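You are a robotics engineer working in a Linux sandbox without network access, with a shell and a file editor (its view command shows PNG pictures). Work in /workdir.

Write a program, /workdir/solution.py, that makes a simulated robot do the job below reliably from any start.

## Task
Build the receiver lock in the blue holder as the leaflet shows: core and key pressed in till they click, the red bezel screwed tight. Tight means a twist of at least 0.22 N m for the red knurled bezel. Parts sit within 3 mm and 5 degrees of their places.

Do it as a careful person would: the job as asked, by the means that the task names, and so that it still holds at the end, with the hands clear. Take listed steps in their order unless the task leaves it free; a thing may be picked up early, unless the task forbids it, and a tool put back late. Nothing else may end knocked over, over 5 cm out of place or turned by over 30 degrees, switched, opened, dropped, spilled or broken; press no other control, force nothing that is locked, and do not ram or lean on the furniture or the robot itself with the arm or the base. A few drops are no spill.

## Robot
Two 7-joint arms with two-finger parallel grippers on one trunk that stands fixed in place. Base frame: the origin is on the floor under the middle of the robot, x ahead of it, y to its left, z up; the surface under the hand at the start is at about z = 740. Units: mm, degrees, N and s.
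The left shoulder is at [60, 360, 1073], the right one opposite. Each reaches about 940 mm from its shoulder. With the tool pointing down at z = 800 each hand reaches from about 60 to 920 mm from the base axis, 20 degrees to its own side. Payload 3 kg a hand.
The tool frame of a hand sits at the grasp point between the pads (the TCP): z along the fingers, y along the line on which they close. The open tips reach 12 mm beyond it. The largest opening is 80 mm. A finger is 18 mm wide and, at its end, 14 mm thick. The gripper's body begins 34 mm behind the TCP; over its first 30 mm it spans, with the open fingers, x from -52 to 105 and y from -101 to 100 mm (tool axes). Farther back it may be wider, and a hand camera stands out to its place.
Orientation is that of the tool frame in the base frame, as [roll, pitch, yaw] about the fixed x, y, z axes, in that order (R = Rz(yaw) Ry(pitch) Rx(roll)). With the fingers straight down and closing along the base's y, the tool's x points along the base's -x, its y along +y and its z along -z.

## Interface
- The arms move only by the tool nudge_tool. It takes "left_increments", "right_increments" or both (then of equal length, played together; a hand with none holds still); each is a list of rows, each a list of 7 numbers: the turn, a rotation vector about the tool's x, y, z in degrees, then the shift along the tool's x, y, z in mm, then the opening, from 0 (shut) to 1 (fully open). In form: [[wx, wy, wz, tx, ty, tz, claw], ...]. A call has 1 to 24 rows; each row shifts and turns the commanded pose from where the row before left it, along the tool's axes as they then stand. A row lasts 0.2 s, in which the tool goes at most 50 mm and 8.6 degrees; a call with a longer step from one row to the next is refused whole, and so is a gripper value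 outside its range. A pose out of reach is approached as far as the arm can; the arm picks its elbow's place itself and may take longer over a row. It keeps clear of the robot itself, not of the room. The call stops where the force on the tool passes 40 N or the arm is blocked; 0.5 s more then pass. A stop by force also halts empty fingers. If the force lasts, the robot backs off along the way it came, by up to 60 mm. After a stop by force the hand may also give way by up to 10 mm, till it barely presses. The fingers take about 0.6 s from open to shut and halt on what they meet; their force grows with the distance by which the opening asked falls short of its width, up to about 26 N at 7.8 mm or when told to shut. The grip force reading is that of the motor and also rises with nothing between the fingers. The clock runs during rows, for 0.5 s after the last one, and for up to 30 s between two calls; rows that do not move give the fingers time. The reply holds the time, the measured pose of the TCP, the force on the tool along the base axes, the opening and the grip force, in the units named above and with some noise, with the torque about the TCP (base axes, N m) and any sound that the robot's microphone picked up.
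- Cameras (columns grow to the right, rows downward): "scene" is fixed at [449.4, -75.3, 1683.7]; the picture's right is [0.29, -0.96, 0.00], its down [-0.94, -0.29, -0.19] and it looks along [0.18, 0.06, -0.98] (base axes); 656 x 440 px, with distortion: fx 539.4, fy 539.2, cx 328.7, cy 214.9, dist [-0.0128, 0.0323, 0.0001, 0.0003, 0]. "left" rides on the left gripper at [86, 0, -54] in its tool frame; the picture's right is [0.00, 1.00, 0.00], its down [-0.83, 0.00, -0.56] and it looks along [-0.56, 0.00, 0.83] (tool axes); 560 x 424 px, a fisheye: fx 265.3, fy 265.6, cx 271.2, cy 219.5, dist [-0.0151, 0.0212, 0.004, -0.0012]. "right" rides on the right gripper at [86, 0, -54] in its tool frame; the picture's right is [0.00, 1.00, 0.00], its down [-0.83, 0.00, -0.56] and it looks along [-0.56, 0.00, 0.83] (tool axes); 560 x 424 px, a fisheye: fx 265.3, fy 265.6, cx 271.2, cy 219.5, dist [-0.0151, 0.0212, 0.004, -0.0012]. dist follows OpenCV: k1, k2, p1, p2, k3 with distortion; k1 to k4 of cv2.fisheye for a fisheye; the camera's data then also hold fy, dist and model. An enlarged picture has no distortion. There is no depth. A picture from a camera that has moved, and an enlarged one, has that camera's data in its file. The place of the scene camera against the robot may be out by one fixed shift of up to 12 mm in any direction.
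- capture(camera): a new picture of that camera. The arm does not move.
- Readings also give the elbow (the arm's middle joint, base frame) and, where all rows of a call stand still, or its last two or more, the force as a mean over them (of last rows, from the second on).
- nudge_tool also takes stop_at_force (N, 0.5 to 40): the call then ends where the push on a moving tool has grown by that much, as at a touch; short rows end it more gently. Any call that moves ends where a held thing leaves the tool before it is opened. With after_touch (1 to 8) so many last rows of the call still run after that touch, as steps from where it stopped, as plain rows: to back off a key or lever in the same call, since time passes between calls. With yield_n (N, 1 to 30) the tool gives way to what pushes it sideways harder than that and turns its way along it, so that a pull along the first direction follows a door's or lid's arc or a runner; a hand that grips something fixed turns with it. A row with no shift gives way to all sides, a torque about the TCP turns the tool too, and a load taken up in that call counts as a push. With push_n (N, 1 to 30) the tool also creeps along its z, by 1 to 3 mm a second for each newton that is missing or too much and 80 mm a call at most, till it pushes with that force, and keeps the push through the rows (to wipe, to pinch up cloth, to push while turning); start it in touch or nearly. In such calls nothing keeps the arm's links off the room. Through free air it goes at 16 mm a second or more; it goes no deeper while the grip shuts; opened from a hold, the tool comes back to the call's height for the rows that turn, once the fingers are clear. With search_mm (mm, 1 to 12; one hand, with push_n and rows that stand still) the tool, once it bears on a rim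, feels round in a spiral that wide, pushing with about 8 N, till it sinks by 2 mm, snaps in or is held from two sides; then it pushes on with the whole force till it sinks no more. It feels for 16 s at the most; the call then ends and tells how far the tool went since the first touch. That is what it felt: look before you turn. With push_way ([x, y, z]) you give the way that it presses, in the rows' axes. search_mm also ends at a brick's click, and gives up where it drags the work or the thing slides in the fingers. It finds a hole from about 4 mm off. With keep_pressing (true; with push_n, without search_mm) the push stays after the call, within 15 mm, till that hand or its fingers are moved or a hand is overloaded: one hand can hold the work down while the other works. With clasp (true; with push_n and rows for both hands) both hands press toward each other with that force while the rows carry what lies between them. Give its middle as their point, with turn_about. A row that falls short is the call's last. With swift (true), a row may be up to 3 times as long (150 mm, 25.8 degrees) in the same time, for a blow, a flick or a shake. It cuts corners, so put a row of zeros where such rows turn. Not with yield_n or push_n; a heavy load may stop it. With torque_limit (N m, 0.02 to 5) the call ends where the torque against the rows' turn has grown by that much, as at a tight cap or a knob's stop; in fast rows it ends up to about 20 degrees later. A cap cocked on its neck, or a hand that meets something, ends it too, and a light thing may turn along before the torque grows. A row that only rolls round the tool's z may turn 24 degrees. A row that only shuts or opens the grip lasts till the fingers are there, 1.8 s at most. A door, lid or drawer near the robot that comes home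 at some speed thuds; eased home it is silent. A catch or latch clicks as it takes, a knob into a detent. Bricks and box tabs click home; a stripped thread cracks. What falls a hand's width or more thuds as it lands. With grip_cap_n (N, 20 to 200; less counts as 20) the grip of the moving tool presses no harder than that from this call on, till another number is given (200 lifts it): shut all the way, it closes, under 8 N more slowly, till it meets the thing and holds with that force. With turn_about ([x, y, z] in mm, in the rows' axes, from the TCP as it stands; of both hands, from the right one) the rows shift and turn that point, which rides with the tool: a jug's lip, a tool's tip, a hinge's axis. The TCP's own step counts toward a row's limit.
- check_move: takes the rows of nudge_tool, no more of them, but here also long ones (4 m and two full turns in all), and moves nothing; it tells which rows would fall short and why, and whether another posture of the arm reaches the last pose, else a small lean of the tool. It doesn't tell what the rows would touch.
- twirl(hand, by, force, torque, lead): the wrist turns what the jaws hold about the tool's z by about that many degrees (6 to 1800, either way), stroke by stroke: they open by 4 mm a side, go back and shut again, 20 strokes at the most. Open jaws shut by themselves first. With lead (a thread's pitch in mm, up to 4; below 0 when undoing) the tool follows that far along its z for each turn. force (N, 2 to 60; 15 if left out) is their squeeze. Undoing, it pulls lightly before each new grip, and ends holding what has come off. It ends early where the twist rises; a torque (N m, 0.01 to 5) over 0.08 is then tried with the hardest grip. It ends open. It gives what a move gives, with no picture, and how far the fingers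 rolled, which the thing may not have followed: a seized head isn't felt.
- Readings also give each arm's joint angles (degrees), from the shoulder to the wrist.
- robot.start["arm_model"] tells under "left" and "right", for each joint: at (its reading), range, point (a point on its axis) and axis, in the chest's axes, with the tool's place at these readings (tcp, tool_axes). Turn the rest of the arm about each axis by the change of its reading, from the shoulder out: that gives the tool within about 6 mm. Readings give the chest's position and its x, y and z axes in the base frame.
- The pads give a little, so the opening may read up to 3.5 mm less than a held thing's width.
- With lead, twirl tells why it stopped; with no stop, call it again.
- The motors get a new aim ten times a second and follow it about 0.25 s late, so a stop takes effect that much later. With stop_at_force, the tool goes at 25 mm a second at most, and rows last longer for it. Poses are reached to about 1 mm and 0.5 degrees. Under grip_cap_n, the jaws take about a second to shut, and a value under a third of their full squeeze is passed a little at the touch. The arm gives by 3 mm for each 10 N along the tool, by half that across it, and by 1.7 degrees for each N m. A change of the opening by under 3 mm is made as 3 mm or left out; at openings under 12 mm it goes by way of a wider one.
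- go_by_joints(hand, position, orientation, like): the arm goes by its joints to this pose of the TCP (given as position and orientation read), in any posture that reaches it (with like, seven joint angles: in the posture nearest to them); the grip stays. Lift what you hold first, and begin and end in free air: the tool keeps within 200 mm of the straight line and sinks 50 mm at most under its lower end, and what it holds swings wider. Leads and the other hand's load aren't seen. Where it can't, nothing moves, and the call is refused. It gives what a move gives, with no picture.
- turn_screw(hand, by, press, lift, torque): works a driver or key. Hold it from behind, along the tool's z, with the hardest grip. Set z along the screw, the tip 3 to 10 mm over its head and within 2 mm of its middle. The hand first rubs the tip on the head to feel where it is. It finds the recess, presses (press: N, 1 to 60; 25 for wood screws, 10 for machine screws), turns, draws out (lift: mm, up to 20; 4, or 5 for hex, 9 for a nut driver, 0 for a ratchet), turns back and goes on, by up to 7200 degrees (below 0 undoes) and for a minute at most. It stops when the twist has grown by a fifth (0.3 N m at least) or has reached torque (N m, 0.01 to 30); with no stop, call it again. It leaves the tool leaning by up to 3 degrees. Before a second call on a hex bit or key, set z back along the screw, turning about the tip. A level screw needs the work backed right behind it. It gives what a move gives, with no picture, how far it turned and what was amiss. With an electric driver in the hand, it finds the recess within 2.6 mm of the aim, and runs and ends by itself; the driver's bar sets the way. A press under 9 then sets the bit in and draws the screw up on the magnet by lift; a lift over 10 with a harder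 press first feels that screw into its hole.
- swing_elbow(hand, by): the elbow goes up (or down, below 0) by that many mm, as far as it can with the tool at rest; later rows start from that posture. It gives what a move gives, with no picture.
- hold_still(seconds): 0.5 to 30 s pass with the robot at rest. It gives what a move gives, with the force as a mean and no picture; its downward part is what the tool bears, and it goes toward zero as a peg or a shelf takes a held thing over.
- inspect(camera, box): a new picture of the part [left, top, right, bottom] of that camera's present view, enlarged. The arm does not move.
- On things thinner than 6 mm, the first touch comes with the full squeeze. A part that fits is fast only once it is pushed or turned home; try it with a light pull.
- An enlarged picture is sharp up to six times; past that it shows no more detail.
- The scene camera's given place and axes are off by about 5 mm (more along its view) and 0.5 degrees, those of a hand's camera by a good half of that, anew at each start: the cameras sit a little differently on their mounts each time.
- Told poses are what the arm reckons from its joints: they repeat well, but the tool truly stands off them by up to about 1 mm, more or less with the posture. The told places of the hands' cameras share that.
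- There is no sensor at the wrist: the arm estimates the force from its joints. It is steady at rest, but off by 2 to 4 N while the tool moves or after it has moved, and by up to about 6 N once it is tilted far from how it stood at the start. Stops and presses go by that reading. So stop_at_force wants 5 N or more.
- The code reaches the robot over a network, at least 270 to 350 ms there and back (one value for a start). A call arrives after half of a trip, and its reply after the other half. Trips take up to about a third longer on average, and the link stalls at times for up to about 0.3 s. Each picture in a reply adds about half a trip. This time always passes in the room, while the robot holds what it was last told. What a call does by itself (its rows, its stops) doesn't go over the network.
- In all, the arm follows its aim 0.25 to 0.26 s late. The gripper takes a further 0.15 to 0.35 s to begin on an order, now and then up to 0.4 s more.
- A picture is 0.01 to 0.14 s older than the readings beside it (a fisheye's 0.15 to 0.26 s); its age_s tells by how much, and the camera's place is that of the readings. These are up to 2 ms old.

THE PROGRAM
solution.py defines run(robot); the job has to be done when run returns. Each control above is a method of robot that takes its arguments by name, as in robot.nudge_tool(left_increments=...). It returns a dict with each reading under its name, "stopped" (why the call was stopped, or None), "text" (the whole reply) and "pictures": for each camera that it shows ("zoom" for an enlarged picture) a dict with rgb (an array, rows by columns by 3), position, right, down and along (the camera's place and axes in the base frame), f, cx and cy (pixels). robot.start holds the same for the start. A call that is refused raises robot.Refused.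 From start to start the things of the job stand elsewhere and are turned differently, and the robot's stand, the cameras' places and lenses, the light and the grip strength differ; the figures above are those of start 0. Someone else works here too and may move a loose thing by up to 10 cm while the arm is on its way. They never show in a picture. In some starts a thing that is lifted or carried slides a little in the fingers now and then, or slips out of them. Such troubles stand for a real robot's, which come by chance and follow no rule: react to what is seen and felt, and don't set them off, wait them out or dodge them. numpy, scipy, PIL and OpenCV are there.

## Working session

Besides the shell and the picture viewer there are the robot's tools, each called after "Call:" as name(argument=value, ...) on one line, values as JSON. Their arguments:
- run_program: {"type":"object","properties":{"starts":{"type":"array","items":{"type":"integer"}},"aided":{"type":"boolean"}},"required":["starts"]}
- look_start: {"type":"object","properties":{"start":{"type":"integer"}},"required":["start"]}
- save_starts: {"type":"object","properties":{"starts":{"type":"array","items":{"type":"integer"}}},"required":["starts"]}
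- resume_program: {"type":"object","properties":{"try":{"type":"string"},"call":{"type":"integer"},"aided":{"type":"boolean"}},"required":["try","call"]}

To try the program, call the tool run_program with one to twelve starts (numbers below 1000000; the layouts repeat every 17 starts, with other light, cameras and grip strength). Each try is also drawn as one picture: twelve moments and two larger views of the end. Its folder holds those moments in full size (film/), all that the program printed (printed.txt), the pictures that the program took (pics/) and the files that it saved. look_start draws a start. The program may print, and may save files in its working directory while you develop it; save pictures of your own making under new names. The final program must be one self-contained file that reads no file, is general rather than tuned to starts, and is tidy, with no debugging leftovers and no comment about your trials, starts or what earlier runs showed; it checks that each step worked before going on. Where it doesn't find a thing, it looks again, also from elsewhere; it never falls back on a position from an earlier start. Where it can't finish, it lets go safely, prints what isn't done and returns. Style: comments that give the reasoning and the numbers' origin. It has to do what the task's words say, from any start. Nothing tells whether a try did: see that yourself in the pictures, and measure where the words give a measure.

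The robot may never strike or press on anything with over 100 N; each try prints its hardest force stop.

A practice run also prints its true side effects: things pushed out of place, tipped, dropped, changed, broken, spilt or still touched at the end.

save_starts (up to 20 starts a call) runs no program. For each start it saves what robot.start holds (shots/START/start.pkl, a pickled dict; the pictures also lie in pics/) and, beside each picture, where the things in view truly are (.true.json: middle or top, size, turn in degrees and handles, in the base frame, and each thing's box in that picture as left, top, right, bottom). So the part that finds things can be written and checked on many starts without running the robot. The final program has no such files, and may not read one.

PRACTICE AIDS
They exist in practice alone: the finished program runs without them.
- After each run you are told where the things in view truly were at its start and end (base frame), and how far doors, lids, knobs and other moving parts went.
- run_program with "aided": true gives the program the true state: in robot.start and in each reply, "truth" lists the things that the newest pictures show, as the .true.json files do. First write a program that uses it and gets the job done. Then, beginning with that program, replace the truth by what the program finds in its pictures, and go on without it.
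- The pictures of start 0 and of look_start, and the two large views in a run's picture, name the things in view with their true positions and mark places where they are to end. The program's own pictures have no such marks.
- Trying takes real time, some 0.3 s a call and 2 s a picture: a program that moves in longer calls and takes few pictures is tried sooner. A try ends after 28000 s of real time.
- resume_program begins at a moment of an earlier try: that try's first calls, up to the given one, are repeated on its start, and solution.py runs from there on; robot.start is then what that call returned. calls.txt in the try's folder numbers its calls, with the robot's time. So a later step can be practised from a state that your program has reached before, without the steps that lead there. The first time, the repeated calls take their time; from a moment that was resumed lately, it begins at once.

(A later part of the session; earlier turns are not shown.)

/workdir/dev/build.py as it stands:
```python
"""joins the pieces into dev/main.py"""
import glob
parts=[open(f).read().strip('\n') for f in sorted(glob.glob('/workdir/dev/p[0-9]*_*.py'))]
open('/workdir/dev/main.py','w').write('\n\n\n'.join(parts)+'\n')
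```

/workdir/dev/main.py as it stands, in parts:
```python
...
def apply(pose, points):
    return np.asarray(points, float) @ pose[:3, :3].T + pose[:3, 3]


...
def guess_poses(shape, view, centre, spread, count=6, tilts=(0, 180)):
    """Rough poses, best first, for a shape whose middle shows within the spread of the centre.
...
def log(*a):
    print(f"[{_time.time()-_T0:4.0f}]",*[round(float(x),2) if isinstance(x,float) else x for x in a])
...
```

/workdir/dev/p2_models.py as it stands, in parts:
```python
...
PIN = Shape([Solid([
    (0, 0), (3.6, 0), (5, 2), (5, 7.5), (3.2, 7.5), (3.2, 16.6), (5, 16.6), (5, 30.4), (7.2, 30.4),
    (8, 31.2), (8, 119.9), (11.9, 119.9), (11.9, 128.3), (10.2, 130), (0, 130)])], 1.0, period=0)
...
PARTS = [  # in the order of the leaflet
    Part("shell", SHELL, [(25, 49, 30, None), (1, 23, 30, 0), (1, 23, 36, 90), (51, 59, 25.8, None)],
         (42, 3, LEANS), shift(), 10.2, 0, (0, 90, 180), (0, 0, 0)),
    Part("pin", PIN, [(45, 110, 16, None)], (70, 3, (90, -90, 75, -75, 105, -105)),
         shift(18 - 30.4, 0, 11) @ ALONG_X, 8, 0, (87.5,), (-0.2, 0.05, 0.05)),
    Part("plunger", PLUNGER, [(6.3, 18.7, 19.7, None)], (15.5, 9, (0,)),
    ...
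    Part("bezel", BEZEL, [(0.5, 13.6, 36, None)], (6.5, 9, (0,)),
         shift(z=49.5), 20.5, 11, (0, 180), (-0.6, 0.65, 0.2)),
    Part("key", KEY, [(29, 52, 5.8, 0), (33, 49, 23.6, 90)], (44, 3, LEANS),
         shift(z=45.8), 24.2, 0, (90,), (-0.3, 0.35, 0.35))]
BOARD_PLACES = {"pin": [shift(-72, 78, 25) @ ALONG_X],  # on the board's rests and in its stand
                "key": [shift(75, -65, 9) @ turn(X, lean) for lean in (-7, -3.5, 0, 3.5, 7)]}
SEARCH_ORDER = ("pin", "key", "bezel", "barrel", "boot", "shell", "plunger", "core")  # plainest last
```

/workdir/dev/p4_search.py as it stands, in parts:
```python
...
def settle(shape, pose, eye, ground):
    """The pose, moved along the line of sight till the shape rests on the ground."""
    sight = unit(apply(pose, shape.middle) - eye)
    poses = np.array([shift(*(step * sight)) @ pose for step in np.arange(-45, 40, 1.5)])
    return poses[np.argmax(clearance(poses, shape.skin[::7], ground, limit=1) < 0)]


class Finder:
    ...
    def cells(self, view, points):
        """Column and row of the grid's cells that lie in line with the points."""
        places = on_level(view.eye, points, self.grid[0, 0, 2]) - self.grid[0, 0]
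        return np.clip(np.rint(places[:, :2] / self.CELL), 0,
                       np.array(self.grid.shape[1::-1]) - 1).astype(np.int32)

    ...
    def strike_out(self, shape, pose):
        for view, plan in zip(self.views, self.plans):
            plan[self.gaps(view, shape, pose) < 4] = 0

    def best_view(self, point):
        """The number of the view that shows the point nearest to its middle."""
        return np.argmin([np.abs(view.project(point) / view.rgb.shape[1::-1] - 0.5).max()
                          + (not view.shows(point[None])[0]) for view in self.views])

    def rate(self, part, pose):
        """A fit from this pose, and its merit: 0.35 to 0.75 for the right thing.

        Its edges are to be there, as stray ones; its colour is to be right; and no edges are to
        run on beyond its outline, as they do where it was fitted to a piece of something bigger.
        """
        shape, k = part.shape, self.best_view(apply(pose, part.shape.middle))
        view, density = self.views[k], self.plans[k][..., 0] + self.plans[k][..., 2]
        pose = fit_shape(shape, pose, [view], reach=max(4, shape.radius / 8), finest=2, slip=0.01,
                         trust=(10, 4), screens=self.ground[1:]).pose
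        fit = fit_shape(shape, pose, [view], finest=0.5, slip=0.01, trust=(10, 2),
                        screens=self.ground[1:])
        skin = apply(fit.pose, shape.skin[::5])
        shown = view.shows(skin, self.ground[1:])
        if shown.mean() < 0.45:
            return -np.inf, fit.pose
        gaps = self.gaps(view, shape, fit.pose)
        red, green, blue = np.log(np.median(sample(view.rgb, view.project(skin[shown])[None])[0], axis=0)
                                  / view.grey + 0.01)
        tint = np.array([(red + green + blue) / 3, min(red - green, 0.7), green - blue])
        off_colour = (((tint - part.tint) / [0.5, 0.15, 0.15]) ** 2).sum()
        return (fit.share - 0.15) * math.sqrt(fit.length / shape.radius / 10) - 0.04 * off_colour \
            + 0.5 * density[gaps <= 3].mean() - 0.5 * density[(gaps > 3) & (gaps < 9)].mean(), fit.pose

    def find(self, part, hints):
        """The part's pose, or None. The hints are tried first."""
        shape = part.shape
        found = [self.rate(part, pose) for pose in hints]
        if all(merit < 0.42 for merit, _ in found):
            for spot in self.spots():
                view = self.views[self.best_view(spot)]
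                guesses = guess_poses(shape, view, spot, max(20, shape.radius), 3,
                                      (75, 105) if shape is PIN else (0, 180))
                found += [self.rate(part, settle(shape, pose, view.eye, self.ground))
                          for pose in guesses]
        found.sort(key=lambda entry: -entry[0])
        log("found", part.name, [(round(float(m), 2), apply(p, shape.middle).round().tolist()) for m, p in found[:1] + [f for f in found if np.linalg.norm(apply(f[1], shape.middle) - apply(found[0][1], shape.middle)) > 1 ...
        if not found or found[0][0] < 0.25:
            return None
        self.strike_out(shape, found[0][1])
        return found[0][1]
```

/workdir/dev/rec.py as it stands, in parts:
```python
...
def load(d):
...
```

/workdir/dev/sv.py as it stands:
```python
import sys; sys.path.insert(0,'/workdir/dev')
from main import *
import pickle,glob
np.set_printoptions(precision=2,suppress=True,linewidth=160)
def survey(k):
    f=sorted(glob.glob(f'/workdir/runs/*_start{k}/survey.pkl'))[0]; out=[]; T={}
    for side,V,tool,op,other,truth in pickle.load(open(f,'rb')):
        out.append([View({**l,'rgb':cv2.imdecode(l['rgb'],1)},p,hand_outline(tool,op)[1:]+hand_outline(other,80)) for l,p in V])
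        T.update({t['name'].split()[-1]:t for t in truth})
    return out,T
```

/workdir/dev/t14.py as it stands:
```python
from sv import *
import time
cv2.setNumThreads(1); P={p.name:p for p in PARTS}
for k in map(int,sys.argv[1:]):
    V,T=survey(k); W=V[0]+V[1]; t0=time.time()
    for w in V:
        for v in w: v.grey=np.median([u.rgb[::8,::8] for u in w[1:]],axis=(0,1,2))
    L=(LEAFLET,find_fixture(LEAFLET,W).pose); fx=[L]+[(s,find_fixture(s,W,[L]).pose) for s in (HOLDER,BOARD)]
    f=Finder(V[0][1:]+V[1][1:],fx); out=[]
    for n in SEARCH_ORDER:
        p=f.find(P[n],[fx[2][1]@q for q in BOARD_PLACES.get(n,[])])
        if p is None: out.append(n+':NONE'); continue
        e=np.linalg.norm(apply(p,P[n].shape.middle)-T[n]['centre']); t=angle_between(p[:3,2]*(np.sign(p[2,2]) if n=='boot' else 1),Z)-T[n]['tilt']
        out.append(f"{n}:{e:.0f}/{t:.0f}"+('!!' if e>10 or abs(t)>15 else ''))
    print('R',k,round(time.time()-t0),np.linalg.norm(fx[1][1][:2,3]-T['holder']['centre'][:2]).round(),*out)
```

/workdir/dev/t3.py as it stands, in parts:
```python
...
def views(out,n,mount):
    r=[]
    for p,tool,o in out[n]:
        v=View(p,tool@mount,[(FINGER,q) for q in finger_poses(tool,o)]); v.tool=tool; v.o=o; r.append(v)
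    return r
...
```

View /workdir/tmp/m.png

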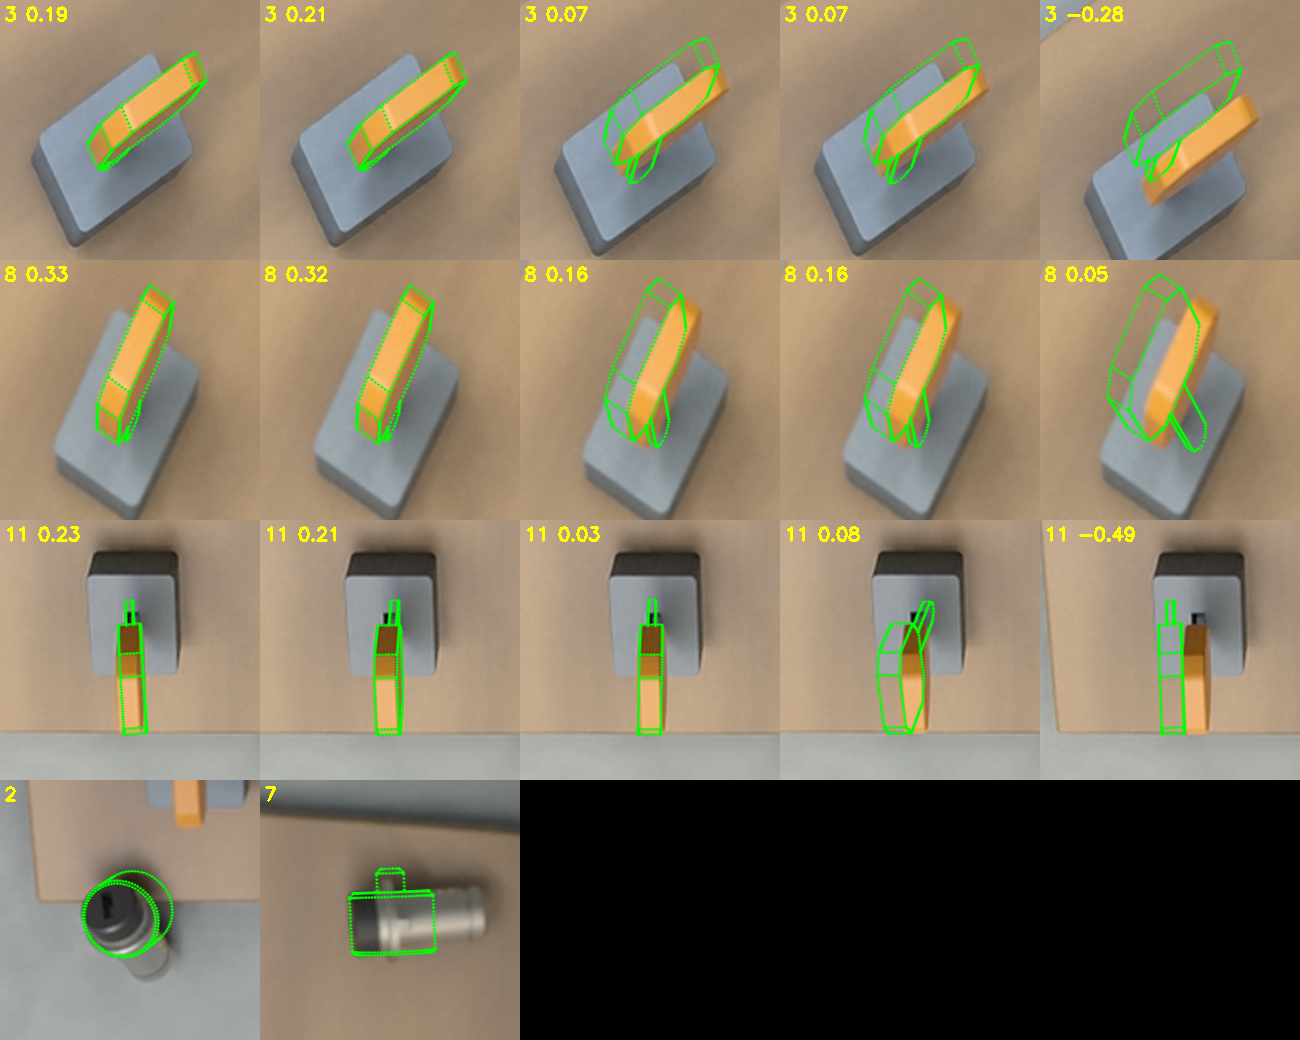

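```bash
cd /workdir; python3 - <<'E'
s=open('dev/p4_search.py').read()
a=s.index('    def find(self, part, hints)')
s=s[:a]+'''    def candidates(self, part, spots):
        """Merits and poses of the part at these spots."""
        shape, found = part.shape, []
        for spot in spots:
            view = self.views[self.best_view(spot)]
            guesses = guess_poses(shape, view, spot, max(20, 0.7 * shape.radius), 3,
                                  (75, 105) if shape is PIN else (0, 180))
            found += [self.rate(part, settle(shape, pose, view.eye, self.ground)) for pose in guesses]
        return found

    def find(self, hints):
        """Poses by name, for as many as show of the parts that the hints map to likely poses."""
        poses, options = {}, {}
        for part, likely in hints.items():
            options[part] = [self.rate(part, pose) for pose in likely]
            merit, pose = max(options[part], key=lambda entry: entry[0], default=(0, None))
            log("hint", part.name, merit, *TINT.get(id(pose), ()))
            if merit > 0.33:
                poses[part.name] = pose
                self.strike_out(part.shape, pose)
                del options[part]
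        spots = self.spots()
        for part in options:
            options[part] = sorted(options[part] + self.candidates(part, spots),
                                   key=lambda entry: -entry[0])

        def lead(part):
            """By how much the best place for the part beats the next."""
            places = [apply(pose, part.shape.middle) for _, pose in options[part]]
            return options[part][0][0] - max([0] + [
                merit for (merit, _), place in zip(options[part], places)
                if math.dist(place, places[0]) > 20])

        # The part that is surest gets its place first; a plunger, say, also fits the core's head.
        while options := {part: found for part, found in options.items() if found and found[0][0] > 0.2}:
            part = max(options, key=lead)
            log("found", part.name, options[part][0][0], lead(part), *TINT.get(id(options[part][0][1]), ()))
            poses[part.name] = pose = options.pop(part)[0][1]
            view = self.views[self.best_view(apply(pose, part.shape.middle))]
            gaps = self.gaps(view, part.shape, pose).T
            for other, found in options.items():
                found[:] = [(merit, pose) for merit, pose in found if gaps[tuple(
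                    self.cells(view, apply(pose, [other.shape.middle]))[0])] > 4]
        return poses
TINT={}
'''
s=s.replace("        off_colour = ","        TINT[id(fit.pose)] = [*tint, fit.pose][:3]; TINT[-id(fit.pose)] = fit.pose\n        off_colour = ")
open('dev/p4_search.py','w').write(s)
s=open('dev/p2_models.py').read()
s=s[:s.index('SEARCH_ORDER')]
open('dev/p2_models.py','w').write(s)
s=open('dev/t14.py').read()
s=s.replace("    for n in SEARCH_ORDER:\n        p=f.find(P[n],[fx[2][1]@q for q in BOARD_PLACES.get(n,[])])","    G=f.find({p:[fx[2][1]@q for q in BOARD_PLACES.get(p.name,[])] for p in PARTS})\n    for n in P:\n        p=G.get(n)")
open('dev/t14.py','w').write(s)
E
python3 dev/build.py; cat > dev/r14.sh <<'E'
export OMP_NUM_THREADS=1 OPENBLAS_NUM_THREADS=1; (python3 dev/t14.py 0 1 2 3 4 5 6 7 > tmp/o1 &  python3 dev/t14.py 8 9 10 11 12 13 14 15 16 > tmp/o2; wait); grep -h '^R' tmp/o1 tmp/o2 | grep -E '!!|NONE'
python3 - <<'F'
import numpy as np
D={}
for l in open('tmp/o1').readlines()+open('tmp/o2').readlines():
    w=l[6:].split()
    if w and w[0] in('hint','found') and len(w)>4: D.setdefault((w[0],w[1]),[]).append([float(x) for x in w[2:]])
for k,v in sorted(D.items()): print(k,len(v),*np.percentile(v,[0,50,100],axis=0).T.round(2))
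F
E
bash dev/r14.sh
```

```text
R 3 30 2.0 shell:3/0 pin:2/-1 plunger:7/2 barrel:2/1 core:2/2 boot:4/0 bezel:4/1 key:11/1!!
R 8 40 2.0 shell:3/0 pin:3/-1 plunger:3/-177!! barrel:3/1 core:3/7 boot:4/1 bezel:2/1 key:11/0!!
R 13 23 0.0 shell:2/1 pin:1/-1 plunger:4/16!! barrel:1/1 core:3/4 boot:4/5 bezel:2/2 key:2/1
('found', 'barrel') 17 [0.46 0.54 0.69] [0.33 0.48 0.69] [-0.82 -0.4   0.24] [0.08 0.22 0.35] [0.37 0.56 0.71]
('found', 'bezel') 17 [0.4  0.53 0.71] [0.4  0.53 0.71] [-1.71  0.37  0.48] [0.4  0.63 0.7 ] [-0.03  0.07  0.4 ]
('found', 'boot') 17 [0.43 0.68 0.8 ] [0.42 0.61 0.74] [-1.86 -1.39 -0.98] [-0.02  0.06  0.12] [-0.07  0.03  0.12]
('found', 'core') 17 [0.32 0.49 0.65] [0.17 0.32 0.54] [-0.63 -0.32 -0.04] [-0.08  0.06  0.17] [-0.06  0.07  0.19]
('found', 'key') 3 [0.25 0.27 0.35] [0.11 0.16 0.16] [-0.49 -0.33 -0.22] [0.39 0.43 0.45] [0.63 0.64 0.69]
('found', 'pin') 1 [0.26 0.26 0.26] [0.12 0.12 0.12] [-0.42 -0.42 -0.42] [-0.01 -0.01 -0.01] [-0.01 -0.01 -0.01]
('found', 'plunger') 17 [0.36 0.51 0.72] [0.17 0.33 0.53] [-1.06 -0.28  0.26] [-0.12  0.02  0.09] [-0.11 -0.04  0.01]
('found', 'shell') 17 [0.4  0.63 0.84] [0.19 0.38 0.6 ] [-0.4  -0.1   0.49] [-0.05 -0.01  0.06] [-0.11 -0.06  0.01]
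('hint', 'key') 17 [0.21 0.49 0.53] [-0.57 -0.28 -0.05] [0.33 0.43 0.5 ] [0.37 0.44 0.75]
('hint', 'pin') 17 [0.26 0.41 0.59] [-0.47 -0.15  0.06] [-0.01  0.04  0.14] [-0.08 -0.01  0.08]
```

```bash
cd /workdir; sed -i 's/(-0.3, 0.35, 0.35)/(-0.3, 0.42, 0.55)/; s/(-0.6, 0.65, 0.2)/(-0.3, 0.62, 0.15)/' dev/p2_models.py; python3 - <<'E'
s=open('/workdir/dev/p4_search.py').read()
s=s.replace("        TINT[id(fit.pose)] = [*tint, fit.pose][:3]; TINT[-id(fit.pose)] = fit.pose\n","").replace("TINT={}\n","").replace(", *TINT.get(id(pose), ())","").replace(", *TINT.get(id(options[part][0][1]), ())","")
open('/workdir/dev/p4_search.py','w').write(s)
E
ls runs | tr '\n' ' '; cat > tmp/a.py <<'E'
import sys,glob; sys.path.insert(0,'/workdir/dev')
from rec import load
for d in ('011_start0','014_start0'):
    L=load('/workdir/runs/'+d)
    for i,(n,k,o) in enumerate(L):
        if isinstance(o,dict) and ('heard' in o.get('text','') or n=='twirl'):
            print(d,i,n,[x for x in o if not x.startswith(('left','right'))],repr(o['stopped']),[l for l in o['text'].split('\n') if not l.startswith(('left_','right_','chest'))])
E
python3 tmp/a.py; grep -E 'press|review|lowered|lined|push|down|=====|closed|at grip' runs/011_start0/out.txt | cut -c1-220 | head -50
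```

```text
002_start1 003_start12 004_start12 005_start12 006_start29 007_start6 008_start6 009_start5 009_start8 010_start0 010_start8 011_start0 012_start0 013_start0 014_start0 015_start0 016_start0 017_start0 017_start1 018_start10 018_start11 018_start12 018_start13 018_start2 018_start3 018_start4 018_start5 018_start6 018_start7 018_start8 018_start9 019_start14 019_start15 019_start16 011_start0 219 nudge_tool ['stopped', 'text', 'time_s', 'chest position', 'chest axes', 'heard', 'truth', 'pictures'] None ['time_s: 406.3', "right joints allow a turn about the tool's z of: [80.0, -250.0]", 'heard: snap']
014_start0 80 twirl ['stopped', 'text', 'time_s', 'chest position', 'chest axes', 'stops so far', 'fingers rolled', 'strokes', 'truth', 'pictures'] None ['time_s: 600.1', 'stops so far: 1, the hardest at 42 N', 'fingers rolled: 900.0', 'strokes: 7']
014_start0 81 twirl ['stopped', 'text', 'time_s', 'chest position', 'chest axes', 'stops so far', 'fingers rolled', 'strokes', 'truth', 'pictures'] 'the twist at the wrist rose to the torque asked for' ['time_s: 628.2', 'stops so far: 1, the hardest at 42 N', 'fingers rolled: 199.0', 'strokes: 4', 'stopped: the twist at the wrist rose to the torque asked for']
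014_start0 115 nudge_tool ['stopped', 'text', 'time_s', 'chest position', 'chest axes', 'heard', 'stops so far', 'truth', 'pictures'] None ['time_s: 701.9', "right joints allow a turn about the tool's z of: [130.0, -250.0]", 'heard: snap', 'stops so far: 1, the hardest at 42 N']
[   3] ===== shell
[  32] at grip [-0.61  0.19  0.73] [-0.9 -1.1  1.1]
[  34] closed 29.5 26.0 [-1.  -1.5  1.3]
[  50] lined up [ 0.02  0.14 12.08] [ 0.23 -0.07  0.01] [-1.2 -1.4 -0.8]
[  53] lowered 0.0 [0.22 0.04 1.28] [ 0. -1.  1.] None
[  55] down [ 0.32 -0.16  0.98] [-1.  -0.5  1.9] stopped in row 7 (left hand): the force on the tool changed by as much as was asked; the commanded pose now lies on the row's line, as far along as the tool got
[  59] review [(np.float64(0.53), 630), (np.float64(0.53), 630), (np.float64(0.31), 625), (np.float64(0.17), 636), (np.float64(0.15), 629), (np.float64(0.18), 622), (np.float64(0.13), 577), (np.float64(0.12), 597)] [ 0.1
    s010_review
[  59] ===== pin
[  78] at grip [ 0.08 -0.1  -0.12] [-1.5 -1.6  1. ]
[  80] closed 15.5 26.1 [-1.1 -1.5  1. ]
[ 110] at grip [-0.02  0.58 -0.01] [ 0.7 -1.1  0.9]
[ 111] closed 15.1 25.7 [ 0.7 -1.1  1.1]
[ 126] lined up [ 0.44  0.21 10.23] [-0.19  0.28 -0.  ] [ 0.5 -0.5 -1.5]
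[ 128] lowered 0.0 [0.24 0.01 0.83] [-0.2 -0.6  2.3] None
[ 131] down [ 0.24 -0.09  0.83] [0.2 0.8 7. ] None
[ 143] push1 32.68 [-1.4 -1.3 -0.2] None
[ 148] push2 36.39 [-1.6 -1.1  0. ] stopped in row 16 (left hand): the force on the tool changed by as much as was asked; the commanded pose now lies on the row's line, as far along as the tool got
[ 152] review [(np.float64(0.54), 264), (np.float64(0.54), 264), (np.float64(0.34), 262), (np.float64(0.2), 262), (np.float64(0.18), 261), (np.float64(0.16), 260), (np.float64(0.15), 258), (np.float64(0.05), 258)] [ 0.12
    s023_review
[ 152] ===== plunger
[ 172] at grip [ 0.38 -0.14  0.32] [ 0.4 -1.6  1.1]
[ 173] closed 18.7 25.9 [ 0.5 -1.4  1.1]
[ 198] at grip [-0.21 -0.01 -0.28] [-1.5 -0.5  1.2]
[ 200] closed 18.4 26.4 [-3.   0.1  1.7]
[ 220] lined up [ 0.68  0.59 47.66] [ 0.18 -0.01 -0.29] [-2.2 -0.2  1.3]
[ 223] lowered 33.5 [ 0.28 -0.01 33.06] [-1.5  0.7  3. ] None
[ 227] review [(np.float64(0.73), 23), (np.float64(0.71), 24), (np.float64(0.5), 26), (np.float64(0.03), 40), (np.float64(0.02), 45), (np.float64(0.04), 52), (np.float64(0.2), 72), (np.float64(0.39), 113)] [-0.03  0.08 -
    s037_review
[ 227] ===== barrel
[ 259] at grip [ 0.33 -0.32  0.24] [-2.1 -0.1  3.3]
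[ 261] closed 19.1 25.8 [-0.9 -0.1  4.3]
[ 287] lined up [ 0.09  0.12 28.19] [-0.15 -0.06 -0.05] [-2.2  0.9  1.4]
[ 292] lowered 8.5 [ 0.09 -0.08  7.39] [-1.8  0.1  1.9] None
[ 295] review [(np.float64(0.66), 196), (np.float64(0.62), 205), (np.float64(0.22), 220), (np.float64(0.18), 223), (np.float64(0.1), 227), (np.float64(0.12), 230), (np.float64(0.1), 242), (np.float64(0.11), 261)] [-0.36 
    s047_review
[ 295] ===== core
[ 326] at grip [-0.71  0.15  0.36] [ 0.7 -1.1  2.8]
[ 328] closed 11.5 25.8 [ 0.4 -1.5  3.1]
[ 365] at grip [-0.17  0.17  0.09] [-3.5 -1.7 -0.1]
[ 367] closed 13.7 26.0 [-1.3 -1.  -0.5]
[ 392] lined up [ 0.08  0.13 23.7 ] [-0.17  0.1   0.06] [-1.2  0.8  2.3]
[ 396] lowered 0.0 [0.48 0.63 0.7 ] [-1.8  0.3  4.6] None
[ 403] press [ 0.88  0.93 -0.9 ] [-3.2 -0.9 20.9] time_s: 406.3
[ 409] review [(np.float64(0.68), 226), (np.float64(0.67), 246), (np.float64(0.32), 249), (np.float64(0.21), 250), (np.float64(0.08), 252), (np.float64(0.09), 275), (np.float64(0.12), 318), (np.float64(0.1), 319)] [-0.2 
    s061_review
[ 409] ===== boot
[ 436] at grip [-0.24 -0.01  0.27] [ 0.6 -0.9  2.2]
[ 437] closed 32.8 3.4 [-0.1 -0.6  1.7]
    log('=====',n); arm,roll=j.get(P[n]); j.place(arm,P[n],roll)
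```

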